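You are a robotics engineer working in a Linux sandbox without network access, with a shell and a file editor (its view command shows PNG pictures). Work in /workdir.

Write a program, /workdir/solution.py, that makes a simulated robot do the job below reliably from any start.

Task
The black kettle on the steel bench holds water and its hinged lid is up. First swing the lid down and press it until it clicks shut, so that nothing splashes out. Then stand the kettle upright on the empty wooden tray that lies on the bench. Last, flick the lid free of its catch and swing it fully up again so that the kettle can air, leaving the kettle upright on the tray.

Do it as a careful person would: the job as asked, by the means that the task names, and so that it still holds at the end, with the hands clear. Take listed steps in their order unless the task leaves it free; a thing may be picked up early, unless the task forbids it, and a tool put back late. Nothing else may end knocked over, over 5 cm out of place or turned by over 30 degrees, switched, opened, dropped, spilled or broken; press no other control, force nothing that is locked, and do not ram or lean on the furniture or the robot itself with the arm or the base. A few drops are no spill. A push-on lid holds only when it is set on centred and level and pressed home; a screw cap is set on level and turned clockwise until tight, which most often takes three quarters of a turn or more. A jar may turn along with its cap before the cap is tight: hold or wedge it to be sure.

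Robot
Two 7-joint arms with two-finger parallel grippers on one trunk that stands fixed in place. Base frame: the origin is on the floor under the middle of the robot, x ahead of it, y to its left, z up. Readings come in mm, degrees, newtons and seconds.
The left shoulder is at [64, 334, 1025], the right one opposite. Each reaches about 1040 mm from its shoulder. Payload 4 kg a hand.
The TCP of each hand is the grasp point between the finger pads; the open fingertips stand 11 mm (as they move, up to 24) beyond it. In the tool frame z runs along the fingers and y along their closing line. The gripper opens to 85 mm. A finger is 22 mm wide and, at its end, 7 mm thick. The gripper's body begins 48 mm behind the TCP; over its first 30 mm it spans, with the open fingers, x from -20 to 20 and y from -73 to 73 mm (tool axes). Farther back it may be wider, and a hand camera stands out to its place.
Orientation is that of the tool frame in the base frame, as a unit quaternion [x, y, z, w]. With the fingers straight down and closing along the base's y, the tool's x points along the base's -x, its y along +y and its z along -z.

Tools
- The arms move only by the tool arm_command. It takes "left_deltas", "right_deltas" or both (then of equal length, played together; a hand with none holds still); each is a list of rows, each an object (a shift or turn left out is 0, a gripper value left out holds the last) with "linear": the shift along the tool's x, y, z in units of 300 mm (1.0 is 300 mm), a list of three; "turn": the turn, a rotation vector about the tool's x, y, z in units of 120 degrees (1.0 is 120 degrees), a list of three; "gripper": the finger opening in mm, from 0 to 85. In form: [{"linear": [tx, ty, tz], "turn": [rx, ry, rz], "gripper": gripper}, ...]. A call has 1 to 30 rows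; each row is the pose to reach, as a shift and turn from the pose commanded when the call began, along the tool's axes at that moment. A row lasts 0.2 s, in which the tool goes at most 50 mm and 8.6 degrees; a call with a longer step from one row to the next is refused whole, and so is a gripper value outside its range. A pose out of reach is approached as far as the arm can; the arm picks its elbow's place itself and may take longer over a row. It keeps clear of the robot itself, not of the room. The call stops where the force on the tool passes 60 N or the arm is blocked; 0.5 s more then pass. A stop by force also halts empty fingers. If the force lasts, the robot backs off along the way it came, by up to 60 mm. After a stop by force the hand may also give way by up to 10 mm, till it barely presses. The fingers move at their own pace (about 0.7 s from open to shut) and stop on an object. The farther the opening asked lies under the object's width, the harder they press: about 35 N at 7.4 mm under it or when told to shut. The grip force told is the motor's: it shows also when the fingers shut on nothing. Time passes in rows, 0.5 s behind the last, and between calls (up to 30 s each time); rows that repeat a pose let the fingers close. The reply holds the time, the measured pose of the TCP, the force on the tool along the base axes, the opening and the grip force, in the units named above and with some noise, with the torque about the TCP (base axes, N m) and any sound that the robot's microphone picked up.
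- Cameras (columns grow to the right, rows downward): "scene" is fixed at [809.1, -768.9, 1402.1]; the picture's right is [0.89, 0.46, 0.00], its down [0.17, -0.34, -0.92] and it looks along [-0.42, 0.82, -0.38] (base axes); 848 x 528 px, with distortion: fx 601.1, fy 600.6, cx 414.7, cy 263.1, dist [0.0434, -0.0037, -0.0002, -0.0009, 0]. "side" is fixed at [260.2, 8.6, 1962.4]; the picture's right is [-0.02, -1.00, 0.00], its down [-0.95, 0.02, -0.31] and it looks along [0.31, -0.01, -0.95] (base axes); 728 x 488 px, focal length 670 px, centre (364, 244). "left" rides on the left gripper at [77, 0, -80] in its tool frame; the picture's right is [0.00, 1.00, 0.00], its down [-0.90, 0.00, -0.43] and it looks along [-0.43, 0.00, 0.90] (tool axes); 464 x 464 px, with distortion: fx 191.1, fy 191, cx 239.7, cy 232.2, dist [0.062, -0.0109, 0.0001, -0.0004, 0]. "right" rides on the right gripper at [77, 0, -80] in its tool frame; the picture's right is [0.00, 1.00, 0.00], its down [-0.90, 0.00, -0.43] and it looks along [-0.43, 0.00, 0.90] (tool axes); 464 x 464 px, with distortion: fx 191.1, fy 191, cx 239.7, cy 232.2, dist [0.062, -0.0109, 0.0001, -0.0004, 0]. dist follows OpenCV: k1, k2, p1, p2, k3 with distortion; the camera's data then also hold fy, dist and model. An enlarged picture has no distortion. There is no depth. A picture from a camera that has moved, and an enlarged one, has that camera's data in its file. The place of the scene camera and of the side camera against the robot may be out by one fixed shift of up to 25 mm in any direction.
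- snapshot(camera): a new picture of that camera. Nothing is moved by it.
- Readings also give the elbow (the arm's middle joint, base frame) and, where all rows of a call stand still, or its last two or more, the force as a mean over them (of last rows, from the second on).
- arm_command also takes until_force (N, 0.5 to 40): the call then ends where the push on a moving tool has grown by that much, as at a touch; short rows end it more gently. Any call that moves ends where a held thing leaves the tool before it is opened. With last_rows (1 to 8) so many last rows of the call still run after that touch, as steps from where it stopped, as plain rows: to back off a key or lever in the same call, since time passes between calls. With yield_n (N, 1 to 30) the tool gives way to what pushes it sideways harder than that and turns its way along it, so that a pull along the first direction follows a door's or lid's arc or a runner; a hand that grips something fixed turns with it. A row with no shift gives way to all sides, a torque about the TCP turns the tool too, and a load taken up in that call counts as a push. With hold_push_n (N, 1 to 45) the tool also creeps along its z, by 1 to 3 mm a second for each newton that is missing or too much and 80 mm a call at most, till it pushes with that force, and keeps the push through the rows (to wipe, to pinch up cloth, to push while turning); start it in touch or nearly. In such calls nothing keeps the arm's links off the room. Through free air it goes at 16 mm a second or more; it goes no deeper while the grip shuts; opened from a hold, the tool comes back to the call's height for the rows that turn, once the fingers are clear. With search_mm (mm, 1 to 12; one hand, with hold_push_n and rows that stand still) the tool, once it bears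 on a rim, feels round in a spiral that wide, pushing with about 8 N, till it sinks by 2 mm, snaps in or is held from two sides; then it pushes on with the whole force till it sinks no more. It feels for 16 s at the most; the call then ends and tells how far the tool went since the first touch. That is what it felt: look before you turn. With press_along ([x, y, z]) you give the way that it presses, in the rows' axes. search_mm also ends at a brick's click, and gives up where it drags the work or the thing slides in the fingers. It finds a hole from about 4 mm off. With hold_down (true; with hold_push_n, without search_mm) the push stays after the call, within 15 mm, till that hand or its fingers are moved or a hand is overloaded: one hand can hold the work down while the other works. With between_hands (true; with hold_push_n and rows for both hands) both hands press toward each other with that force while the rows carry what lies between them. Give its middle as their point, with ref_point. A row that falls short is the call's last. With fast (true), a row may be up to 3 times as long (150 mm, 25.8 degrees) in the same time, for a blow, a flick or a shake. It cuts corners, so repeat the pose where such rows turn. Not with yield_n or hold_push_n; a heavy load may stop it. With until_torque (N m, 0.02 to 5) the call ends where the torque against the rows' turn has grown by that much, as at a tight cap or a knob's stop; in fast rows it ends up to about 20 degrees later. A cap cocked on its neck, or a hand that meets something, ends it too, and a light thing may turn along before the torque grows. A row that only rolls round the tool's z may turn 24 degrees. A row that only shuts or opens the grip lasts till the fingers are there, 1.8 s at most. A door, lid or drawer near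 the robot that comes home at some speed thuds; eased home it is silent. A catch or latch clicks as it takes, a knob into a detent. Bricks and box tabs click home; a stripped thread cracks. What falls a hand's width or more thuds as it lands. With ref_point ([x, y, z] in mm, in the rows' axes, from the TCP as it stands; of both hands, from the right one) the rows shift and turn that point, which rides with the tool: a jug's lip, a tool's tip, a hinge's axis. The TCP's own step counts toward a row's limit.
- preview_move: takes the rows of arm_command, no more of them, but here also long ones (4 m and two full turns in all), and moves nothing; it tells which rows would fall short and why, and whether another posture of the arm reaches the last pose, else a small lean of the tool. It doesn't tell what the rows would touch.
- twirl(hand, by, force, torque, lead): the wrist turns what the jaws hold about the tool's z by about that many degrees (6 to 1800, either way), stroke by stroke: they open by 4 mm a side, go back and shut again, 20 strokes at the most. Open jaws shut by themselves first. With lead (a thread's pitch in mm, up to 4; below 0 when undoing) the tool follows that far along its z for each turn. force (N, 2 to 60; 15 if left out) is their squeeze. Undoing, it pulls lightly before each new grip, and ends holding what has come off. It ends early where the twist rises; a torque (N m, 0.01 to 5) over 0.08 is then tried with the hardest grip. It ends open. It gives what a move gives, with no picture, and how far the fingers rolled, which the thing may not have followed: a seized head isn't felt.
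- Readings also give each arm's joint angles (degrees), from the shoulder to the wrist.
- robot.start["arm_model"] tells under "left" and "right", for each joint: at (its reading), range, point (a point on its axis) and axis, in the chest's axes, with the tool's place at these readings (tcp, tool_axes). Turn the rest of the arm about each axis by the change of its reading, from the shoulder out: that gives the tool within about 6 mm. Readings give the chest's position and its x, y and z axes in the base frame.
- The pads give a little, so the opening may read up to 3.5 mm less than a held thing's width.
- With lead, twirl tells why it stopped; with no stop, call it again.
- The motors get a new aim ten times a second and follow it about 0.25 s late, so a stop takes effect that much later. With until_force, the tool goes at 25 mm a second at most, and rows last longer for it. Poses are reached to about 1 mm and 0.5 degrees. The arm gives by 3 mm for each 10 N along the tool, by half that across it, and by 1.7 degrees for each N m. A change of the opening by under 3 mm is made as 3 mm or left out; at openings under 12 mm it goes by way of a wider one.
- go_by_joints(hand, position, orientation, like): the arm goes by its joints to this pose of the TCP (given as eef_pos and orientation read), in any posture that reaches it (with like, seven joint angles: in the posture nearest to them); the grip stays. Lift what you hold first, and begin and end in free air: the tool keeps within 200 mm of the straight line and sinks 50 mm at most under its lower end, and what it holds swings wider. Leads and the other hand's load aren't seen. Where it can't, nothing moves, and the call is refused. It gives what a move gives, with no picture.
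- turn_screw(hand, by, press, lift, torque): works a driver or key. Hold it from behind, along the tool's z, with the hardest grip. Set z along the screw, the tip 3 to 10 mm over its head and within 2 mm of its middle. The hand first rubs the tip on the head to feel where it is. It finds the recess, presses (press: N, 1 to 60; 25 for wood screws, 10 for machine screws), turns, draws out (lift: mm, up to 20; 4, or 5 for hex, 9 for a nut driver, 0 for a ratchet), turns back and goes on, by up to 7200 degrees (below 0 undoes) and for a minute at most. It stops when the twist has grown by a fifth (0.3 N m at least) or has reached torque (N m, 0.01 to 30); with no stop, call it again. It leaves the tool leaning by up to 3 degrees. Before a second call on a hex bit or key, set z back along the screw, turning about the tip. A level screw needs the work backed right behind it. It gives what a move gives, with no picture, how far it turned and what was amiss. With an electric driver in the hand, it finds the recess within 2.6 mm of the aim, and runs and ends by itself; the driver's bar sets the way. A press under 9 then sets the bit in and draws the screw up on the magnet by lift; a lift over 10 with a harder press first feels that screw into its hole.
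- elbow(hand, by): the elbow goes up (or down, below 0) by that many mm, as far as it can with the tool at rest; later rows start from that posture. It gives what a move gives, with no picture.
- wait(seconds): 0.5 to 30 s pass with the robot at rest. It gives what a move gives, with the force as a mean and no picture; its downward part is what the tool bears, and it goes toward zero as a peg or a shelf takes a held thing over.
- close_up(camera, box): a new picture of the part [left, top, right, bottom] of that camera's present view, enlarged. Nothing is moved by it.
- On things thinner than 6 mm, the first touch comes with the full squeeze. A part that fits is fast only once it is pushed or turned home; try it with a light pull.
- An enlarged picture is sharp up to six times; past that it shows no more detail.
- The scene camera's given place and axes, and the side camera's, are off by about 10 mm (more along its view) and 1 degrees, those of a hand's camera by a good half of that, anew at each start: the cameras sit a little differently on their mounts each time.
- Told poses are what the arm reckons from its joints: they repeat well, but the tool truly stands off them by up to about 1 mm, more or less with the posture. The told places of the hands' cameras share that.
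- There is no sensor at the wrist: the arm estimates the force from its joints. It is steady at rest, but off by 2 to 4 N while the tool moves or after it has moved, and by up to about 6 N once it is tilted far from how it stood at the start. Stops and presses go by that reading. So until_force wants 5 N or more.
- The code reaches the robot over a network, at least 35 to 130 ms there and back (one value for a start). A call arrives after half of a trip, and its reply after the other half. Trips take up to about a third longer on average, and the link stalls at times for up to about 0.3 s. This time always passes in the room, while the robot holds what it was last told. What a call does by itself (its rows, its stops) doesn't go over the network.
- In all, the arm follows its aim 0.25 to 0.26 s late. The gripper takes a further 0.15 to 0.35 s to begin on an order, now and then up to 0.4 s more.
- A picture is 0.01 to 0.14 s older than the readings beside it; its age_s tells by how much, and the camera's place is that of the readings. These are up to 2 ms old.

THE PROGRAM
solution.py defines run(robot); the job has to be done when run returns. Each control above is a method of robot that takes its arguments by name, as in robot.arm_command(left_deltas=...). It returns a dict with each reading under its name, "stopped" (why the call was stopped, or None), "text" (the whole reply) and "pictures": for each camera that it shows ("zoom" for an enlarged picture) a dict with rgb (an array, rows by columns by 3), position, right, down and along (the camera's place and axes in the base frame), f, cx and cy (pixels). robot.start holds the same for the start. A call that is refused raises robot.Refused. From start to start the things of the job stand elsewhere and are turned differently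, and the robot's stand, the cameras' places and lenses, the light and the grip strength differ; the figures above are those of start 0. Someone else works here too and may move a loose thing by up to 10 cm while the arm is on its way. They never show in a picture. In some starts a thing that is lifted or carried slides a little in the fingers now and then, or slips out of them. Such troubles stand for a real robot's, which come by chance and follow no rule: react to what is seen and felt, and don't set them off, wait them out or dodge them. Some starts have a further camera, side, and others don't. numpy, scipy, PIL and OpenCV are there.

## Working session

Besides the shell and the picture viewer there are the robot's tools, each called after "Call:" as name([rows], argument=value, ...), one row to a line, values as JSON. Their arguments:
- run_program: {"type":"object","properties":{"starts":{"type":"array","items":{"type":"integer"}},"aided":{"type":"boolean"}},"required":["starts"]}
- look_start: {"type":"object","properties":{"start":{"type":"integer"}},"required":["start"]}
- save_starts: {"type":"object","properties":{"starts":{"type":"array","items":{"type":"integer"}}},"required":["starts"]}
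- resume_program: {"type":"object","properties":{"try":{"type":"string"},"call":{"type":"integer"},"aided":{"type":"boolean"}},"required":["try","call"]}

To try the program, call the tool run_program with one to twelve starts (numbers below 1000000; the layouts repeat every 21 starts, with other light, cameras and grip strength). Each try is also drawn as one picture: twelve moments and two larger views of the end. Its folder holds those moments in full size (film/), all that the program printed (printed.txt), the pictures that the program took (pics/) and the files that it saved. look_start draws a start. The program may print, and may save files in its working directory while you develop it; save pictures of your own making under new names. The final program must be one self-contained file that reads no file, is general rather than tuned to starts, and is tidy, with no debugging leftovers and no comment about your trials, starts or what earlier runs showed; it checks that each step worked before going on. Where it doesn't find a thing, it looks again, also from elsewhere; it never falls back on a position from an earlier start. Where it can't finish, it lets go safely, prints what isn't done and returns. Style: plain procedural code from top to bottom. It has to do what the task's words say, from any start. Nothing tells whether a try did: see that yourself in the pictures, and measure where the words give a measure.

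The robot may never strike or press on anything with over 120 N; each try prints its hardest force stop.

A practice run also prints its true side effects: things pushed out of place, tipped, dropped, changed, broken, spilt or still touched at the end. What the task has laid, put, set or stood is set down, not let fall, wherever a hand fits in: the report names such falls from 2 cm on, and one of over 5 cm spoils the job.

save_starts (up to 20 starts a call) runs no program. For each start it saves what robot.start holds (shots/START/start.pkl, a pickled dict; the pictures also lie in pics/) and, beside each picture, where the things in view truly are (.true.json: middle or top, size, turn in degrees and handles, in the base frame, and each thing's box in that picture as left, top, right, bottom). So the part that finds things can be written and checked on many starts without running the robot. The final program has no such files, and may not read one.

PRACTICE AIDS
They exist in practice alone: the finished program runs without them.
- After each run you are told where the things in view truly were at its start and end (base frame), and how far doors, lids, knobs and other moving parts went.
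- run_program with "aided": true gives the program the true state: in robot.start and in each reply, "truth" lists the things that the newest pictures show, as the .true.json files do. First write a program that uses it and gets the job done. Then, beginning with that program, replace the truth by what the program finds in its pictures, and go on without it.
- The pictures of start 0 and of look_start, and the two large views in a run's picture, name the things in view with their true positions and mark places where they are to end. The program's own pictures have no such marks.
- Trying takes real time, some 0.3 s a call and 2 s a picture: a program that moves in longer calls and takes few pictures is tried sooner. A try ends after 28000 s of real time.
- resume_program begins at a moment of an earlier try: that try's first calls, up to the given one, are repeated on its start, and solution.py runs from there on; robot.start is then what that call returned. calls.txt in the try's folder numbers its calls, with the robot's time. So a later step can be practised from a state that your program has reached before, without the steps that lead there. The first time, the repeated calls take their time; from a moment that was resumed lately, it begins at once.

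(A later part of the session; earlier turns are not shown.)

View /workdir/runs/023_start2/film.png

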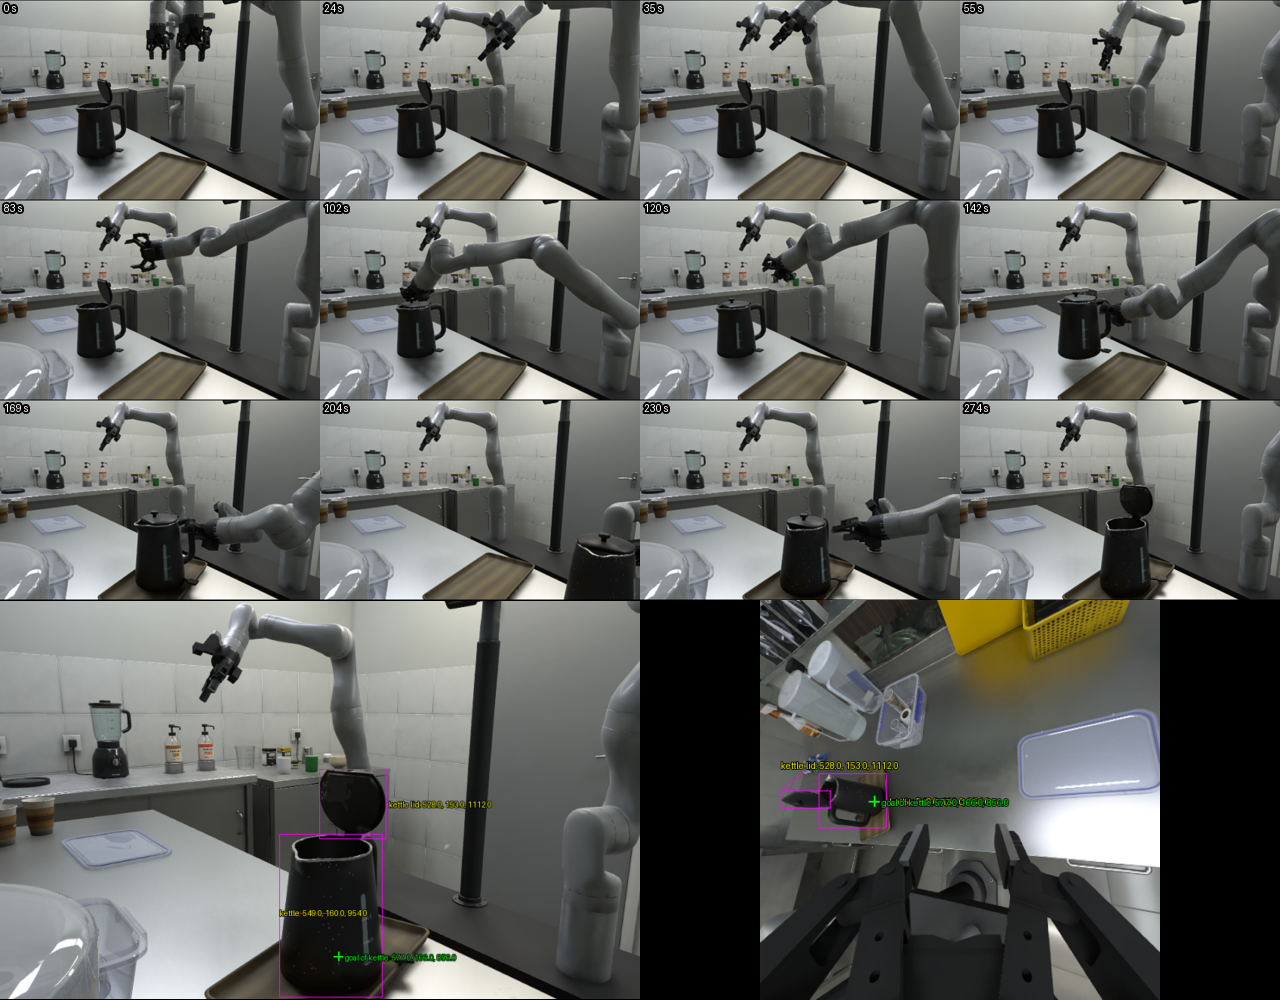

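```bash
cd /workdir; ls; ls runs | tail -5; cat dev/mk.sh; wc -l src/*.py dev/spy.py dev/chaos.py
```

```text
dev
pics
runs
shots
solution.py
src
src_019
start0
tab.py
023_start2
023_start5
023_start6
023_start8
023_start9
#!/bin/bash
cd /workdir; cat src/a_head.py <(echo;echo) src/[b-z]_*.py "$@" > solution.py; python3 -c "import solution" && wc -l solution.py; rm -rf __pycache__
  114 src/a_head.py
  314 src/b_plan.py
  128 src/c_move.py
  309 src/d_sight.py
  162 src/e_find.py
  339 src/f_job.py
   51 dev/spy.py
   36 dev/chaos.py
 1453 total
```

```bash
cd /workdir; cat src/a_head.py src/b_plan.py
```

```text
"""Shut the kettle's lid, stand the kettle on the wooden tray, and open the lid again.

Lengths are in mm, angles in degrees, poses are 4 x 4 matrices in the base frame.
The kettle's frame has its origin in the middle of the foot, x towards the handle, z up.
The lid's frame has its origin on the hinge and the kettle's axes when the lid is shut.
"""
import cv2
import numpy as np
from scipy.spatial.transform import Rotation

HANDS = ("left", "right")
SIDE = {"left": 1, "right": -1}
OTHER = {"left": "right", "right": "left"}
UP = np.array([0.0, 0.0, 1.0])

BENCH_HEIGHT = 850.0
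HINGE = (62.0, 0.0, 199.0)
KNOB_REACH = 74.0               # from the hinge to the knob's axis
HANDLE_REACH = 124.5            # from the kettle's axis to the handle's upright bar
SWITCH_SIDE = -60.0             # the switch's azimuth from the handle
LID_UP, LID_STOP = 75.0, 82.0   # the lid stays up from LID_UP on
TRAY_SIZE = (360.0, 200.0)
TRAY_FLOOR, TRAY_RIM = 6.0, 22.0
CARRY_HEIGHT = 46.0
HANDLE_ROLL = 38.0
LOOP_OPENING = 64.0
WEIGHTS = (22.9, 15.8, 27.0, 15.5)                      # N: upper arm, forearm, hand, kettle
JOINT_STRENGTH = (38.5, 38.5, 38.5, 38.5, 8.8, 8.8, 8.8)  # N m, from the shoulder to the wrist
REST_POSTURE = (-66, 10, 0, 66, -47, 104, 47)
VIEW_DISTANCE = 400.0
FAINTEST_EDGE = 2.0
SLID = (30, 30, 0, 0, 0, 10)
STILL = (3, 3, 0, 0, 0, 0.5)
EASED = (1, 1, 1, 0, 0, 0)
TIPPED = (30, 30, 10, 6, 6, 10)
HELD = (8, 8, 10, 5, 5, 5)


class Trouble(Exception):
    """A step cannot be finished."""


# ---------------------------------------------------------------- poses

def pose_of(position=(0, 0, 0), rotation=np.eye(3)):
    pose = np.eye(4)
    pose[:3, :3] = rotation
    pose[:3, 3] = position
    return pose


def shift(x=0.0, y=0.0, z=0.0):
    return pose_of((x, y, z))


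def turn(axis, angle):
    return pose_of(rotation=Rotation.from_euler(axis, angle, degrees=True).as_matrix())


def nudge(values):
    """The pose for a shift and a rotation vector, six values in all."""
    return pose_of(values[:3], Rotation.from_rotvec(np.radians(values[3:])).as_matrix())


def standing(x, y, z, yaw):
    return shift(x, y, z) @ turn("z", yaw)


def yaw_of(pose):
    return np.degrees(np.arctan2(pose[1, 0], pose[0, 0]))


def tilt_of(pose):
    return np.degrees(np.arccos(min(1.0, pose[2, 2])))


def wrapped(angle):
    return (angle + 180) % 360 - 180


def applied(pose, points):
    return points @ pose[:3, :3].T + pose[:3, 3]


def direction(azimuth, elevation=0.0):
    a, e = np.radians([azimuth, elevation])
    return np.array([np.cos(a) * np.cos(e), np.sin(a) * np.cos(e), np.sin(e)])


def tool_pose(position, z_axis, x_axis):
    return pose_of(position, np.column_stack([x_axis, np.cross(z_axis, x_axis), z_axis]))


def apart(a, b):
    """Distance and angle between two poses."""
    angle = Rotation.from_matrix(a[:3, :3].T @ b[:3, :3]).magnitude()
    return np.linalg.norm(a[:3, 3] - b[:3, 3]), np.degrees(angle)


def between(a, b, count):
    """Poses in even steps from a (left out) to b."""
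    spin = Rotation.from_matrix(a[:3, :3].T @ b[:3, :3]).as_rotvec()
    return [pose_of(a[:3, 3] + (b[:3, 3] - a[:3, 3]) * t, a[:3, :3] @ Rotation.from_rotvec(spin * t).as_matrix())
            for t in np.arange(1, count + 1) / count]


def raised(pose, height):
    return shift(z=max(0.0, height - pose[2, 3])) @ pose


def lid_frame(angle):
    return shift(*HINGE) @ turn("y", angle)


# ---------------------------------------------------------------- reach and clearance

# Balls (x, y, z, radius) in the tool frame that cover the hand behind its fingers.
HAND_BALLS = np.array([[0, 42, -58, 22], [0, -42, -58, 22], [0, 0, -80, 34], [0, 0, -125, 48], [0, 0, -185, 48],
                       [0, 0, -245, 50], [77, 0, -85, 25], [58, 28, -170, 28], [58, -28, -170, 28]], float)


def read_arm(start, hand):
    model = start["arm_model"][hand]
    chest = pose_of(start["chest position"], np.array(start["chest axes"], float).T)
    axes = np.array(model["axis"], float) @ chest[:3, :3].T
    return {"at": np.radians(model["at"]), "limits": np.radians(model["range"]),
            "axes": axes / np.linalg.norm(axes, axis=1, keepdims=True),
            "points": applied(chest, np.array(model["point"], float)),
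            "tool": chest @ pose_of(model["tcp"], np.array(model["tool_axes"]).T)}


def forward(arm, joints):
    """Tool poses, joint axes and joint places for many postures (radians) at once."""
    count = len(joints)
    rotation, offset = np.tile(np.eye(3), (count, 1, 1)), np.zeros((count, 3))
    axes, places = np.empty((count, 7, 3)), np.empty((count, 7, 3))
    for i, (axis, point) in enumerate(zip(arm["axes"], arm["points"])):
        axes[:, i], places[:, i] = rotation @ axis, rotation @ point + offset
        cross = np.cross(np.eye(3), axis)
        angle = (joints[:, i] - arm["at"][i])[:, None, None]
        rotation = rotation @ (np.eye(3) + np.sin(angle) * cross + (1 - np.cos(angle)) * (cross @ cross))
        offset = places[:, i] - rotation @ point
    chain = np.tile(np.eye(4), (count, 1, 1))
    chain[:, :3, :3], chain[:, :3, 3] = rotation, offset
    return chain @ arm["tool"], axes, places


def inverse(arm, joints, goals, rounds):
    """Postures near the given ones that reach the goals, and whether they do."""
    low, high = arm["limits"].T
    for left in range(rounds, -1, -1):
        tool, axes, places = forward(arm, joints)
        spin = Rotation.from_matrix(goals[:, :3, :3] @ tool[:, :3, :3].transpose(0, 2, 1)).as_rotvec()
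        error = np.hstack([(goals[:, :3, 3] - tool[:, :3, 3]) / 300, spin])
        if left == 0:
            return joints, np.linalg.norm(error, axis=1) < 0.01
        rates = np.concatenate([np.cross(axes, tool[:, None, :3, 3] - places) / 300, axes], axis=2)
        jacobian = rates.transpose(0, 2, 1)
        inward = -0.12 * (left > 2) * ((2 * joints - low - high) / (high - low))[..., None] ** 7
        wanted = np.linalg.solve(jacobian @ rates + 0.001 * np.eye(6), error[..., None] - jacobian @ inward)
        step = (inward + rates @ wanted)[..., 0]
        joints = np.clip(joints + step / np.maximum(1, np.abs(step).max(axis=1, keepdims=True) / 0.5), low, high)


def strain(arm, joints, kettles):
    """For each posture, the largest share of its strength that a joint needs to bear the arm and the kettle."""
    tool, axes, places = forward(arm, joints)
    ends = np.concatenate([places[:, 1:6:2], tool[:, None, :3, 3]], axis=1)
    middles = np.concatenate([(ends[:, :-1] + ends[:, 1:]) / 2, kettles[:, None, :3, 3]], axis=1)
    borne = np.multiply(WEIGHTS, np.arange(7)[:, None] < [2, 4, 6, 7])
    levers = ((middles[:, None] - places[:, :, None]) * borne[..., None]).sum(axis=2) / 1000
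    return (np.abs((np.cross(levers, UP) * axes).sum(axis=2)) / JOINT_STRENGTH).max(axis=1)


def arm_balls(arm, joints):
    """Middles (posture, ball, xyz) and radii of balls that cover the arm."""
    tool, _, places = forward(arm, joints)
    shoulder, elbow, wrist = places[:, 1], places[:, 3], places[:, 5]
    links = [shoulder + (elbow - shoulder) * t for t in (0.5, 0.75)] + \
            [elbow + (wrist - elbow) * t for t in (0, 0.25, 0.5, 0.75, 1)]
    hand = HAND_BALLS[:, :3] @ tool[:, :3, :3].transpose(0, 2, 1) + tool[:, None, :3, 3]
    return np.concatenate([hand, np.stack(links, axis=1)], axis=1), np.r_[HAND_BALLS[:, 3], [58.0] * len(links)]


def to_drum(points, radius, bottom, top):
    outward = np.hypot(points[..., 0], points[..., 1]) - radius
    upward = np.maximum(bottom - points[..., 2], points[..., 2] - top)
    return np.hypot(np.maximum(outward, 0), np.maximum(upward, 0)) + np.minimum(np.maximum(outward, upward), 0)


def to_kettle(points, kettles, lid):
    """Distance from points (posture, ball, xyz) to the kettle, which has a pose for each posture."""
    local = (points - kettles[:, None, :3, 3]) @ kettles[:, :3, :3]
    body = to_drum(local, np.interp(local[..., 2], [0, 196], [79, 60]), 0, 200)
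    spout = np.linalg.norm(local - [-66, 0, 182], axis=-1) - 20
    handle = np.linalg.norm(local - np.clip(local, [60, 0, 40], [HANDLE_REACH, 0, 181]), axis=-1) - 12
    cover = to_drum(applied(np.linalg.inv(lid_frame(lid)), local) + [HINGE[0], 0, 0], 59, -8, 8)
    return np.min([body, spout, handle, cover], axis=0)


def to_room(world, hand, points, radii):
    """The least gap that each posture leaves to the bench, the things at its back and the robot."""
    x, y, z = np.moveaxis(points, -1, 0)
    bench = np.where(x < 220, z - BENCH_HEIGHT - 55, z - BENCH_HEIGHT - TRAY_RIM)
    clutter = np.maximum(850 - x, z - BENCH_HEIGHT - np.interp(x, [880, 1000], [120, 330]))
    clutter += np.interp(y, [-500, -400, -200, -100], [0, 90, 90, 0])
    pole = np.hypot(x, y) - 50
    column = np.where(z < 1080, np.hypot(x - 60, np.abs(y) - 330) - 55, 500)
    others, sizes = arm_balls(world["arms"][OTHER[hand]], joints_of(world, OTHER[hand])[None])
    other = (np.linalg.norm(points[:, :, None] - others[0], axis=-1) - sizes).min(axis=2) - 20
    return (np.min([bench, clutter, pole, column, other], axis=0) - radii).min(axis=1)


def on_tray(world, position):
    """How far a point lies from the tray's middle, along and across it."""
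    return np.abs(applied(np.linalg.inv(world["tray"]), position)[:2])


def beside_tray(world, position):
    """How far a point lies outside the tray's rim."""
    return np.linalg.norm(np.maximum(0, on_tray(world, position) - np.divide(TRAY_SIZE, 2)))


def joints_of(world, hand):
    return np.radians(world["reading"][hand + "_joint angles"])


def seed_postures(world, hand, goals):
    """Elbow-up postures of several kinds from which to look for each goal."""
    arm = world["arms"][hand]
    way = (goals @ [0, 0, -300, 1])[:, :3] - arm["points"][1]
    heading = np.degrees(np.arctan2(way[:, 1], way[:, 0])) * np.sign(arm["axes"][0, 2])
    seeds = [np.tile(joints_of(world, hand), (len(goals), 1))]
    for swing in (-45, 0, 45):
        for bend, roll, spin in ((60, 0, 90), (60, 0, -90), (-50, 0, 90), (-50, 0, -90), (60, 100, 0), (60, -100, 0)):
            seed = np.tile([swing, 25.0, swing, 90, roll, bend, spin], (len(goals), 1))
            seed[:, 0] += heading
            seeds.append(np.radians(seed))
    return np.concatenate(seeds), np.tile(np.arange(len(goals)), len(seeds))


def rank_ways(world, hand, ways, kettles, lids, costs):
    """Follow every way (a row of tool poses) with the arm's model, from many first postures.

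    kettles and lids tell how the kettle stands at each pose. The ways that the arm can follow
    with room to spare come back as choices, best first.
    """
    arm = world["arms"][hand]
    low, high = arm["limits"].T
    ways = np.asarray(ways)
    kettles = np.broadcast_to(kettles, ways.shape)
    stretch = np.linalg.norm((ways @ [0, 0, -309, 1])[..., :3] - arm["points"][1], axis=2)
    usable = np.flatnonzero((stretch.max(axis=1) < 730) & (stretch.min(axis=1) > 245))
    if not len(usable):
        return []
    _, firsts, kinds = np.unique(np.round(ways[usable, 0], 2), axis=0, return_index=True, return_inverse=True)
    seeds, kind = seed_postures(world, hand, ways[usable[firsts], 0])
    seeds, reached = inverse(arm, seeds, ways[usable[firsts[kind]], 0], 22)
    seeds, kind = seeds[reached], kind[reached]
    _, distinct = np.unique(np.column_stack([kind, np.round(seeds / 0.6)]), axis=0, return_index=True)
    seed, way = np.nonzero(kind[distinct, None] == kinds.ravel())
    first, way = seeds[distinct][seed], usable[way]
    joints = first
    cost = np.asarray(costs, float)[way] + 2.5 * np.abs(first - joints_of(world, hand)).max(axis=1)
    worst = np.zeros(len(way))
    for step, lid in enumerate(lids):
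        if not len(way):
            return []
        before = joints
        joints, reached = inverse(arm, before, ways[way, step], 5 if step else 0)
        points, radii = arm_balls(arm, joints)
        room = to_room(world, hand, points, radii)
        gaps = to_kettle(points, kettles[way, step], lid) - radii
        margin = np.degrees(np.minimum(joints - low, high - joints).min(axis=1))
        elbow = points[:, len(HAND_BALLS) + 2, 2] - BENCH_HEIGHT
        swing = np.abs(joints - before).max(axis=1)
        lifted = kettles[way, step, 2, 3] >= BENCH_HEIGHT + CARRY_HEIGHT
        effort = lifted * strain(arm, joints, kettles[way, step])
        worst = np.maximum(worst, np.maximum(0, 18 - margin) + 0.1 * np.maximum(0, 50 - room)
                           + 0.06 * np.maximum(0, 380 - elbow) + 10 * np.maximum(0, swing - 0.6)
                           + 120 * np.maximum(0, effort - 0.86))
        good = (reached & (margin > 2) & (room > 5) & (elbow > 200) & (swing < 1.5) & (effort < 0.94)
                & (gaps[:, 2:].min(axis=1) > 5) & (gaps[:, :2].min(axis=1) > -6))
        joints, first, way, cost, worst = joints[good], first[good], way[good], cost[good], worst[good]
    return [{"cost": cost[i] + worst[i], "hand": hand, "number": way[i], "way": ways[way[i]], "posture": first[i]}
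            for i in np.argsort(cost + worst)]


# ---------------------------------------------------------------- grips and ways

def knob_grip(azimuth, elevation):
    """Tool pose in the lid's frame that pinches the knob, with the fingertips just off the lid."""
    back = direction(azimuth, elevation)
    height = 13.5 + 10 * back[2] + 11 * np.hypot(back[0], back[1])
    return tool_pose([-KNOB_REACH, 0, height] + 13 * back, -back, direction(azimuth, elevation + 90))


def handle_grip(side, pitch):
    """Tool pose in the kettle's frame with one finger through the handle's loop.

    The jaws are rolled: the inner finger lies high, under the top bar, the outer one lower,
    so that the pads' edges bear the kettle's torque and the top bar hooks on should it slide.
    """
    ahead, upward = direction(side * 90, -pitch), direction(side * 90, 90 - pitch)
    roll = np.radians(HANDLE_ROLL)
    position = [HANDLE_REACH, 0, 129 - 0.3 * pitch] - 2 * ahead
    return tool_pose(position, ahead, direction(0) * np.sin(roll) + upward * np.cos(roll))


def top_grip(lean, slant, flip):
    """Tool pose in the kettle's frame that pinches the handle's upper bend, leaning outwards and slanting sideways."""
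    bend = 80 - 0.6 * abs(lean)
    place = nudge(np.r_[[HANDLE_REACH - 32, 0, 147.5] + 33 * direction(0, bend), slant * direction(0, bend - 90)])
    return place @ tool_pose((0, 0, 0), -direction(0, 90 - lean), direction(0, -lean)) @ turn("z", flip)


def free_height(world):
    """The height from which on the hand may travel over the kettle."""
    return world["kettle"][2, 3] + (400 if world["lid"] > 20 else 330)


def knob_way(world, grip, start, end):
    """Tool poses and lid angles: from high up to the knob, along the lid's arc, and away."""
    angles = list(np.linspace(start, end, 6))
    arc = [world["kettle"] @ lid_frame(angle) @ grip for angle in angles]
    before, after = arc[0] @ shift(z=-90), arc[-1] @ shift(z=-70)
    top = world["kettle"][2, 3]
    high = [raised(before, top + (400 if start else 330)), raised(after, top + (400 if end else 330))]
    way = [high[0], *between(high[0], before, 2), *arc, after, *between(after, high[1], 2)]
    return way, [start] * 3 + angles + [end] * 3


def carry_track(start, goal, spin):
    """Kettle poses from start up, over to the goal, and down; the track bows away from the back of the bench."""
    track = []
    for t in np.linspace(0, 1, 8):
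        x, y = start[:2, 3] + (goal[:2] - start[:2, 3]) * t
        x -= max(0.0, x - 620) * min(1.0, 1.5 * np.sin(np.pi * t))
        track.append(standing(x, y, BENCH_HEIGHT + CARRY_HEIGHT, yaw_of(start) + spin * t))
    return [start, *track, standing(*goal, yaw_of(start) + spin)]


def handle_way(world, grip, track):
    """Tool poses and kettle poses: from high up to the handle, along the kettle's track, and away."""
    before, after = track[0] @ grip @ shift(z=-90), track[-1] @ grip @ shift(z=-65)
    high = [raised(pose, free_height(world)) for pose in (before, after)]
    way = [high[0], *between(high[0], before, 2), *(pose @ grip for pose in track), after,
           *between(after, high[1], 2)]
    return way, [track[0]] * 3 + track + [track[-1]] * 3


def rank_for_both(world, ways, kettles, lids, costs, details):
    """The choices of either hand while the other one rests, each with the details of its way."""
    resting = {**world, "reading": {hand + "_joint angles": REST_POSTURE for hand in HANDS}}
    found = [choice for hand in HANDS for choice in rank_ways(resting, hand, ways, kettles, lids, costs)]
    return [{**choice, **details[choice["number"]]} for choice in sorted(found, key=lambda choice: choice["cost"])]


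def plan_lid(world, end):
    """Choices for swinging the lid by its knob."""
    kinds = [(azimuth, elevation) for azimuth in range(0, 360, 15) for elevation in (10, 20, 32, 48, 65, 90, 115)]
    grips = [knob_grip(*kind) for kind in kinds]
    ways, lids = zip(*(knob_way(world, grip, world["lid"], end) for grip in grips))
    costs = [0.03 * abs(elevation - 60) + 0.2 * max(0, 30 - elevation) for _, elevation in kinds]
    return rank_for_both(world, ways, world["kettle"], lids[0], costs, [{"grip": grip} for grip in grips])


def plan_tipping(world):
    """Choices for tipping the raised lid over with the fingertips, which hook over its edge beside the knob."""
    grips = [tool_pose([80, 0, 282] + 20 * direction(180, elevation), -direction(180, elevation),
                       direction(180, elevation + 90)) @ turn("z", flip)
             for elevation in (35, 45, 55, 70, 85) for flip in (0, 180)]
    ways = []
    for grip in grips:
        behind, tipped = world["kettle"] @ grip, world["kettle"] @ shift(x=-70) @ grip
        high = raised(behind, free_height(world))
        ways.append([high, *between(high, behind, 3), tipped, raised(tipped, free_height(world))])
    return rank_for_both(world, ways, world["kettle"], [0] * len(ways[0]), [0] * len(ways), [{"grip": grip} for grip in grips])


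def plan_handling(world, grips, tracks):
    """Choices for moving the kettle along one of the tracks (by spin) with one of the grips (each with its cost)."""
    details = [{"grip": grip, "spin": spin, "track": track} for grip, _ in grips for spin, track in tracks.items()]
    ways, kettles = zip(*(handle_way(world, detail["grip"], detail["track"]) for detail in details))
    costs = [cost + 0.03 * abs(spin) for _, cost in grips for spin in tracks]
    return rank_for_both(world, ways, np.array(kettles), [0] * len(ways[0]), costs, details)


def plan_carry(world, goal):
    """Choices for carrying the kettle to the goal."""
    grips = [(handle_grip(side, pitch), 0.15 * pitch) for side in (1, -1) for pitch in (0, 10, 20)]
    return plan_handling(world, grips, {spin: carry_track(world["kettle"], goal, spin) for spin in range(-140, 141, 10)})


def plan_turn(world):
    """Choices for turning the kettle where it stands, such that its switch keeps clear of the tray."""
    tracks = {spin: [world["kettle"] @ turn("z", angle) for angle in np.linspace(0, spin, 10)]
              for spin in range(-180, 181, 20) if spin}
    tracks = {spin: track for spin, track in tracks.items()
              if min(beside_tray(world, applied(pose, 110 * direction(SWITCH_SIDE))) for pose in track[1:]) > 25}
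    grips = [(top_grip(lean, slant, flip), 0.05 * abs(lean) + 0.15 * abs(slant) + 0.1 * max(0, -lean))
             for lean in (-45, -25, 0, 25, 50) for slant in (-45, -25, 0, 25, 45) for flip in (0, 180)]
    return plan_handling(world, grips, tracks) if tracks else []


def view_pose(world, hand, middle, azimuth, elevation, roll, glance):
    """Tool pose whose camera looks at a point from that side; with a glance, the point lies off centre."""
    back = direction(azimuth, elevation)
    eye = tool_pose(middle + VIEW_DISTANCE * back, -back, direction(azimuth, elevation + 90))
    return eye @ turn("z", roll) @ turn("x", glance) @ shift(*-world["lenses"][hand]["in_tool"][:3, 3])


def plan_views(world, hand, middle, pattern, cost_of):
    """Choices for viewing a point, with the hand at each (roll, glance) of the pattern in turn.

    The views are every third pose of the way. cost_of(azimuth, elevation) rates the side to look from.
    """
    ways, costs = [], []
    for azimuth in range(0, 360, 20):
        for elevation in (35, 47, 60):
            for roll in (-90, 0, 90, 180):
                stops = [view_pose(world, hand, middle, azimuth, elevation, roll + r, glance) for r, glance in pattern]
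                way = [raised(stops[0], free_height(world))]
                for stop in [*stops, raised(stops[-1], free_height(world))]:
                    way += between(way[-1], stop, 3)
                ways.append(way)
            costs += [cost_of(azimuth, elevation)] * 4
    return rank_ways(world, hand, ways, world["kettle"], [world["lid"]] * len(ways[0]), costs)
```

```bash
cd /workdir; cat src/c_move.py src/f_job.py
```

```text
# ---------------------------------------------------------------- moving

def note(world, reply):
    """Keep the readings of a reply and count the clicks heard."""
    if "left_eef_pos" in reply:
        world["reading"] = reply
    world["clicks"] += "click" in reply["text"]
    return reply


def tcp(world, hand):
    reading = world["reading"]
    return pose_of(reading[hand + "_eef_pos"], Rotation.from_quat(reading[hand + "_orientation"]).as_matrix())


def gap_of(world, hand):
    return world["reading"][hand + "_finger_gap"]


def load_on(world, hand):
    """The downward force on the hand at rest."""
    return -note(world, world["robot"].wait(seconds=0.6))[hand + "_ft_force"][2]


def rows_to(start, poses):
    steps = np.linalg.inv(start) @ np.array(poses)
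    spins = np.degrees(Rotation.from_matrix(steps[:, :3, :3]).as_rotvec())
    return [{"linear": (step[:3, 3] / 300).tolist(), "turn": (spin / 120).tolist()} for step, spin in zip(steps, spins)]


def in_steps(start, way, pace):
    """The way, cut into steps of at most pace mm and a matching angle."""
    poses = [start]
    for goal in way:
        length, angle = apart(poses[-1], goal)
        poses += between(poses[-1], goal, int(max(length, 5.5 * angle) / pace) + 1)
    return poses[1:]


def move(world, hand, way, pace=40, **stops):
    """Follow a way of tool poses; False if the hand was stopped or fell short."""
    start = tcp(world, hand)
    poses = in_steps(start, way, pace)
    for first in range(0, len(poses), 22):
        part = poses[first:first + 22]
        reply = note(world, world["robot"].arm_command(**{hand + "_deltas": rows_to(start, part)}, **stops))
        if reply["stopped"] or "out of reach" in reply["text"]:
            return False
        start = part[-1]
    return True


def set_fingers(world, hand, opening):
    note(world, world["robot"].arm_command(**{hand + "_deltas": [{"gripper": float(opening)}]}))


def in_reach(world, hand, way):
    """Whether the arm, as it stands, can follow the way."""
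    try:
        reply = note(world, world["robot"].preview_move(**{hand + "_deltas": rows_to(tcp(world, hand), way)}))
    except world["robot"].Refused:
        return False
    return "every row is in reach" in reply["text"]


def swing_to(world, hand, pose, posture):
    """Go by the joints to a pose; False if the arm does not get there."""
    try:
        note(world, world["robot"].go_by_joints(
            hand=hand, position=pose[:3, 3].tolist(), orientation=Rotation.from_matrix(pose[:3, :3]).as_quat().tolist(),
            like=np.degrees(posture).tolist()))
    except world["robot"].Refused as refusal:
        print("DEV refused", hand, np.degrees(joints_of(world, hand)), np.degrees(posture))
        return False
    note(world, world["robot"].wait(seconds=0.5))
    print("DEV swung", hand, np.degrees(joints_of(world, hand) - posture))
    return max(apart(tcp(world, hand), pose)) < 6


def travel(world, hand, pose, posture):
    """Swing the arm from one high pose to another, if need be in stages; False if it does not get there."""
    postures = np.linspace(joints_of(world, hand), posture, 13)[1:]
    poses = forward(world["arms"][hand], postures)[0]
    points, radii = arm_balls(world["arms"][hand], postures)
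    points, radii = np.concatenate([points, poses[:, None, :3, 3]], axis=1), np.r_[radii, 45]
    gap = min((to_kettle(points, world["kettle"][None], world["lid"]) - radii).min(),
              to_room(world, hand, points, radii).min())
    if gap < 40: print("DEV swing gap", round(gap))
    if gap > 0 and swing_to(world, hand, pose, posture):
        return True
    stages = zip([*poses[2:-1:3], pose], postures[2::3])
    return gap > 40 and all(swing_to(world, hand, *stage) for stage in stages)


def rest(world, hand):
    """Bring a hand that is high up to its place at the side, from where it overlooks the bench."""
    posture = np.radians(REST_POSTURE)
    goal = forward(world["arms"][hand], posture[None])[0][0]
    if max(apart(tcp(world, hand), goal)) < 15:
        return
    for _ in range(4):
        if travel(world, hand, goal, posture):
            return
        move(world, hand, between(tcp(world, hand), raised(goal, BENCH_HEIGHT + 470), 3)[:1])
    raise Trouble(f"the {hand} arm cannot get out of the way")


def get_ready(world, choices):
    """Bring a hand to the beginning of the best way that it can follow, and give that choice.

    Ways that begin like ones that have failed before are put back.
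    """
    def doubt(choice):
        return sum(4 * np.exp(-np.abs(choice["posture"] - failed["posture"]).max())
                   for failed in world["failed"] if failed["hand"] == choice["hand"])

    choices = list(choices)
    for _ in range(min(12, len(choices))):
        choice = choices.pop(np.argmin([choice["cost"] + doubt(choice) for choice in choices]))
        hand, way = choice["hand"], choice["way"]
        rest(world, OTHER[hand])
        if travel(world, hand, way[0], choice["posture"]) and in_reach(world, hand, way):
            return choice
        print("DEV not ready", hand, round(choice["cost"], 1), np.degrees(choice["posture"]))
        world["failed"].append(choice)
    return None


# ---------------------------------------------------------------- reaching

def reach_for(world, choice, grip, opening):
    """Bring the open fingers to a grip (kettle frame), looking again on the way; False if things have changed."""
    hand, way, planned, clicks = choice["hand"], choice["way"], world["kettle"] @ grip, world["clicks"]

    def unchanged(near_hand=None):
        return check_kettle(world, SLID, near_hand) and apart(world["kettle"] @ grip, planned)[0] < 20

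    set_fingers(world, hand, opening)
    if (unchanged() and move(world, hand, way[1:2])
            and unchanged() and move(world, hand, way[2:3])
            and unchanged(hand) and move(world, hand, [world["kettle"] @ grip @ shift(z=-40)], pace=15)
            and unchanged(hand) and move(world, hand, [world["kettle"] @ grip], pace=15)
            and world["clicks"] == clicks):
        return True
    print("DEV reach failed")
    world["failed"].append(choice)
    return False


def back_off(world, hand, distance=70):
    """Draw a hand that holds nothing back along its fingers and raise it."""
    if tcp(world, hand)[2, 3] < BENCH_HEIGHT + 395:
        back = tcp(world, hand) @ shift(z=-distance)
        move(world, hand, [back], pace=20)
        move(world, hand, [raised(back, free_height(world))])


# ---------------------------------------------------------------- the lid

def swing_lid(world, choice, end):
    """Take the lid by its knob and swing it to that angle; shut, it is pressed home. True if that was done."""
    hand, grip = choice["hand"], choice["grip"]
    print("DEV lid", hand, round(choice["cost"], 1), grip[:3, 2])
    done = reach_for(world, choice, lid_frame(world["lid"]) @ grip, 50)
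    if done:
        set_fingers(world, hand, 20)
        print("DEV knob gap", gap_of(world, hand), world["reading"][hand + "_grip_force"])
        done = 21 < gap_of(world, hand) < 28
    if done:
        hold = np.linalg.inv(world["kettle"] @ lid_frame(world["lid"])) @ tcp(world, hand)
        angles = np.linspace(world["lid"], end, 21)[1:]
        done = move(world, hand, [world["kettle"] @ lid_frame(angle) @ hold for angle in angles])
        world["lid"] = LID_STOP if end else 0
    if done and end == 0:
        move(world, hand, [shift(z=-12) @ tcp(world, hand)], pace=3, until_force=11)
    set_fingers(world, hand, 50)
    back_off(world, hand)
    return done


def tip_lid(world):
    """Tip the raised lid over with the fingertips, so that it swings down."""
    choice, planned = get_ready(world, plan_tipping(world)), world["kettle"]
    if choice:
        hand = choice["hand"]
        print("DEV turn TIP", hand, choice["grip"][:3, 2])
        set_fingers(world, hand, 50)
        if check_kettle(world, SLID) and max(apart(world["kettle"], planned)) < 7:
            move(world, hand, choice["way"][1:], pace=10)
            world["lid"] = 0
        back_off(world, hand)


def shut_lid(world):
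    """Shut the lid; unless it was both pressed and heard to click, it is pressed once more."""
    world["clicks"] = 0
    for _ in range(6):
        was_up = world["lid"] > 0
        choice = get_ready(world, plan_lid(world, 0))
        pressed = bool(choice) and swing_lid(world, choice, 0)
        if was_up and not choice:
            tip_lid(world)
        take_stock(world)
        print("DEV shut", pressed, world["clicks"], world["lid"])
        signs = (pressed, world["clicks"] > 0)
        if world["lid"] == 0 and (all(signs) if was_up else any(signs)):
            return
    raise Trouble("the lid would not shut")


# ---------------------------------------------------------------- choosing how to move the kettle

def tray_middle(world):
    return world["tray"][:3, 3] + TRAY_FLOOR * UP


def stopover(world):
    """The free place on the bench that both hands reach most easily."""
    nearest = min(world["kettle"][0, 3], world["tray"][0, 3], 575)
    places = np.array([(nearest + x, y, BENCH_HEIGHT) for x in (0, 40, 80) for y in range(-340, 341, 20)])
    clear = [beside_tray(world, place) > 140 for place in places]
    reach = np.max([np.linalg.norm(places - arm["points"][1], axis=1) for arm in world["arms"].values()], axis=0)
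    return places[np.where(clear, reach, np.inf).argmin()]


def looking_ahead(world, choices, plan_next):
    """Rate choices for moving the kettle together with the step that is to follow; best first."""
    later, best = {}, np.inf
    for choice in choices:
        if choice["spin"] not in later and choice["cost"] + 8 < best and len(later) < 12:
            following = plan_next({**world, "kettle": choice["track"][-1]})
            later[choice["spin"]] = following[0]["cost"] if following else np.inf
            best = min(best, choice["cost"] + later[choice["spin"]])
    rated = [{**choice, "cost": choice["cost"] + later.get(choice["spin"], np.inf)} for choice in choices]
    return sorted((choice for choice in rated if choice["cost"] < np.inf), key=lambda choice: choice["cost"])


def plan_onto_tray(world):
    return plan_carry(world, tray_middle(world))


def next_moves(world, attempt):
    """Yields ways to get the kettle on towards the tray, the more direct first, each as an action and its choices."""
    direct = looking_ahead(world, plan_onto_tray(world), lambda there: plan_lid(there, LID_STOP))
    yield carry, [choice for choice in direct if choice["cost"] < 24 + 8 * attempt]
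    turns = plan_turn(world)
    limit = direct[0]["cost"] if direct else np.inf
    yield turn_round, [choice for choice in looking_ahead(world, turns, plan_onto_tray) if choice["cost"] < limit]
    yield carry, direct
    place = stopover(world)
    yield carry, looking_ahead(world, plan_carry(world, place), plan_onto_tray)
    yield turn_round, looking_ahead(world, turns, lambda there: plan_carry(there, place))


# ---------------------------------------------------------------- moving the kettle

def turn_round(world, choice):
    """Pinch the handle from above and turn the kettle where it stands."""
    hand = choice["hand"]
    print("DEV turn", hand, choice["spin"], round(choice["cost"], 1), choice["grip"][:3, 2])
    if reach_for(world, choice, choice["grip"], 50):
        set_fingers(world, hand, 0)
        print("DEV top gap", gap_of(world, hand), world["reading"][hand + "_grip_force"])
        if 19 < gap_of(world, hand) < 28:
            hold = np.linalg.inv(world["kettle"]) @ tcp(world, hand)
            angles = np.linspace(0, choice["spin"], 19)[1:]
            move(world, hand, [world["kettle"] @ turn("z", angle) @ hold for angle in angles], pace=30)
            world["kettle"] = world["kettle"] @ turn("z", choice["spin"])
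        set_fingers(world, hand, 50)
    back_off(world, hand)


def carry_to(world, poses, pace=18):
    """Move the kettle that is being held through these poses."""
    hand, in_hand = world["hold"]["hand"], world["hold"]["kettle"]
    done = move(world, hand, [pose @ np.linalg.inv(in_hand) for pose in poses], pace)
    world["kettle"] = tcp(world, hand) @ in_hand
    return done


def borne(world):
    """How much of the kettle's weight the hand bears."""
    return load_on(world, world["hold"]["hand"]) - world["hold"]["empty"]


def hangs_well(world):
    """Whether the hand still bears the kettle, about upright; pictures tell how it hangs in the fingers."""
    hold = world["hold"]
    hand, load = hold["hand"], borne(world)
    world["kettle"] = tcp(world, hand) @ hold["kettle"]
    seen = check_kettle(world, HELD)
    print("DEV load", round(load, 1), "gap", gap_of(world, hand), seen, np.array(apart(hold["kettle"], np.linalg.inv(tcp(world, hand)) @ world["kettle"])),
          "z", round(world["kettle"][2, 3] - 850), "strain", 100 * strain(world["arms"][hand], joints_of(world, hand)[None], world["kettle"][None]))
    hold["kettle"] = np.linalg.inv(tcp(world, hand)) @ world["kettle"]
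    return seen and load > 10 and tilt_of(world["kettle"]) < 10


def can_carry_to(world, place):
    """Whether the arm, as it stands, can bring the kettle over a place near by."""
    hand, in_hand = world["hold"]["hand"], world["hold"]["kettle"]
    arm, kettle = world["arms"][hand], raised(place, world["kettle"][2, 3])
    joints, reached = inverse(arm, joints_of(world, hand)[None], (kettle @ np.linalg.inv(in_hand))[None], 8)
    return reached[0] and strain(arm, joints, kettle[None])[0] < 0.975


def watch_tray(world, hand):
    """Look with the free hand where the tray lies now; True if it is found."""
    middle = world["tray"][:3, 3]
    if check_tray(world, [hand], world["tray"]):
        return True
    corners = tray_parts()[0][1][::6]
    rim = applied(world["tray"], np.linspace(corners, np.roll(corners, 1, axis=0), 8).reshape(-1, 3))
    balls = np.vstack([robot_balls(world, [OTHER[hand]]), kettle_balls(world["kettle"], 0)])

    def hidden(azimuth, elevation):
        return 30 * np.mean(~unhidden(middle + VIEW_DISTANCE * direction(azimuth, elevation), rim, balls))

    for choice in plan_views(world, hand, middle + 100 * UP, [(0, 0)], hidden)[:3]:
        if travel(world, hand, choice["way"][0], choice["posture"]):
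            break
    return search_tray(world, [hand])


def free_place(world):
    """The nearest place on the carried kettle's track that lies well clear of the tray."""
    track = world["hold"]["track"]
    clear = [track[0]] + [pose for pose in track if beside_tray(world, pose[:3, 3]) > 200]
    return upright(world, min(clear, key=lambda pose: apart(pose, world["kettle"])[0]))


def set_down(world, place=None):
    """Lower the kettle, onto a place or else where it hangs, till the hand bears it no more; then let go."""
    hand = world["hold"]["hand"]
    if place is not None:
        carry_to(world, [raised(place, world["kettle"][2, 3])])
        carry_to(world, [shift(z=-2) @ place], pace=5)
    for _ in range(30):
        load = borne(world)
        print("DEV down", round(load, 1))
        if load < 4 or not move(world, hand, [shift(z=-2.5) @ tcp(world, hand)]):
            break
    set_fingers(world, hand, LOOP_OPENING)
    world.update(kettle=upright(world, world["kettle"]), hold=None)


def bring_over(world, track):
    """Carry the held kettle along its track; gives the place to set it down, or None if it does not hang well."""
    for part, pace in ((track[1:2], 8), (track[2:5], 18), (track[5:-1], 18)):
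        arrived = carry_to(world, part, pace)
        if not hangs_well(world):
            return None
        if not arrived:
            return free_place(world)
    if track[-1][2, 3] == BENCH_HEIGHT:
        return track[-1]
    found = watch_tray(world, OTHER[world["hold"]["hand"]])
    if not hangs_well(world):
        return None
    goal = standing(*tray_middle(world), yaw_of(track[-1]))
    return goal if found and can_carry_to(world, goal) else free_place(world)


def carry(world, choice):
    """Take the kettle by its handle and carry it; where that goes wrong, it is set down on the way."""
    hand, goal = choice["hand"], choice["track"][-1]
    print("DEV carry", hand, choice["spin"], round(choice["cost"], 1), choice["grip"][:3, 2], goal[:3, 3])
    if reach_for(world, choice, choice["grip"], LOOP_OPENING):
        empty = load_on(world, hand)
        set_fingers(world, hand, 42)
        print("DEV handle gap", gap_of(world, hand), world["reading"][hand + "_grip_force"])
        track = carry_track(world["kettle"], goal[:3, 3], choice["spin"])
        world["hold"] = {"hand": hand, "empty": empty, "track": track,
                         "kettle": np.linalg.inv(tcp(world, hand)) @ world["kettle"]}
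        place = bring_over(world, track) if 43.5 < gap_of(world, hand) < 58 else None
        if place is None:
            print("DEV ABORT")
            world["failed"].append(choice)
        set_down(world, place)
    back_off(world, hand, 65)


def stands_on_tray(world):
    """Look at kettle and tray: whether the one stands flat on the other's floor."""
    find_tray(world)
    return (on_tray(world, world["kettle"][:3, 3]) < [70, 16]).all() and tilt_of(world["kettle"]) < 3


def move_on(world, attempt):
    """With its lid shut, move the kettle on towards the tray's middle."""
    if world["lid"]:
        shut_lid(world)
    for action, choices in next_moves(world, attempt):
        choice = get_ready(world, choices)
        if choice:
            action(world, choice)
            break
    take_stock(world)


def put_on_tray(world):
    for attempt in range(8):
        if stands_on_tray(world):
            return
        move_on(world, attempt)
    if not stands_on_tray(world):
        raise Trouble("the kettle could not be brought onto the tray")


# ---------------------------------------------------------------- the job

def get_bearings(world):
    """Raise the hands, find the kettle and set both cameras right."""
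    for hand in HANDS:
        move(world, hand, [raised(tcp(world, hand), BENCH_HEIGHT + 385)])
    find_kettle(world)
    for hand in HANDS:
        rest(world, OTHER[hand])
        calibrate(world, hand)


def open_on_tray(world):
    """Swing the lid fully up, and see that the kettle still stands on the tray."""
    for attempt in range(6):
        choice = get_ready(world, plan_lid(world, LID_STOP + 1))
        if choice:
            swing_lid(world, choice, LID_STOP + 1)
            take_stock(world)
        else:
            move_on(world, attempt)
        put_on_tray(world)
        if world["lid"] == LID_STOP:
            return
    raise Trouble("the lid would not open fully")


def let_go(world):
    """Set down what is held and get the hands clear."""
    try:
        if world["hold"]:
            set_down(world)
        for hand in HANDS:
            if gap_of(world, hand) < 45:
                set_fingers(world, hand, 50)
            back_off(world, hand)
    except world["robot"].Refused as refusal:
        print("The hands may not be clear:", refusal)


def run(robot):
    start = robot.start
    world = {"robot": robot, "reading": start, "clicks": 0, "failed": [], "hold": None,
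             "kettle": shift(600, 0, BENCH_HEIGHT), "lid": LID_UP,
             "arms": {hand: read_arm(start, hand) for hand in HANDS}, "mounts": {hand: np.eye(4) for hand in HANDS}}
    world["lenses"] = {hand: {**start["pictures"][hand], "in_tool": np.linalg.inv(tcp(world, hand))
                              @ camera_pose(start["pictures"][hand])} for hand in HANDS}
    steps = [(get_bearings, "finding the kettle"), (shut_lid, "shutting the lid"),
             (put_on_tray, "standing the kettle on the tray"), (open_on_tray, "opening the lid on the tray")]
    for number, (step, _) in enumerate(steps):
        try:
            step(world)
        except (Trouble, robot.Refused) as trouble:
            let_go(world)
            print("Not done:", ", ".join(name for _, name in steps[number:]), f"({trouble}).")
            return
    print("Done: the kettle stands on the tray with its lid up.")
```

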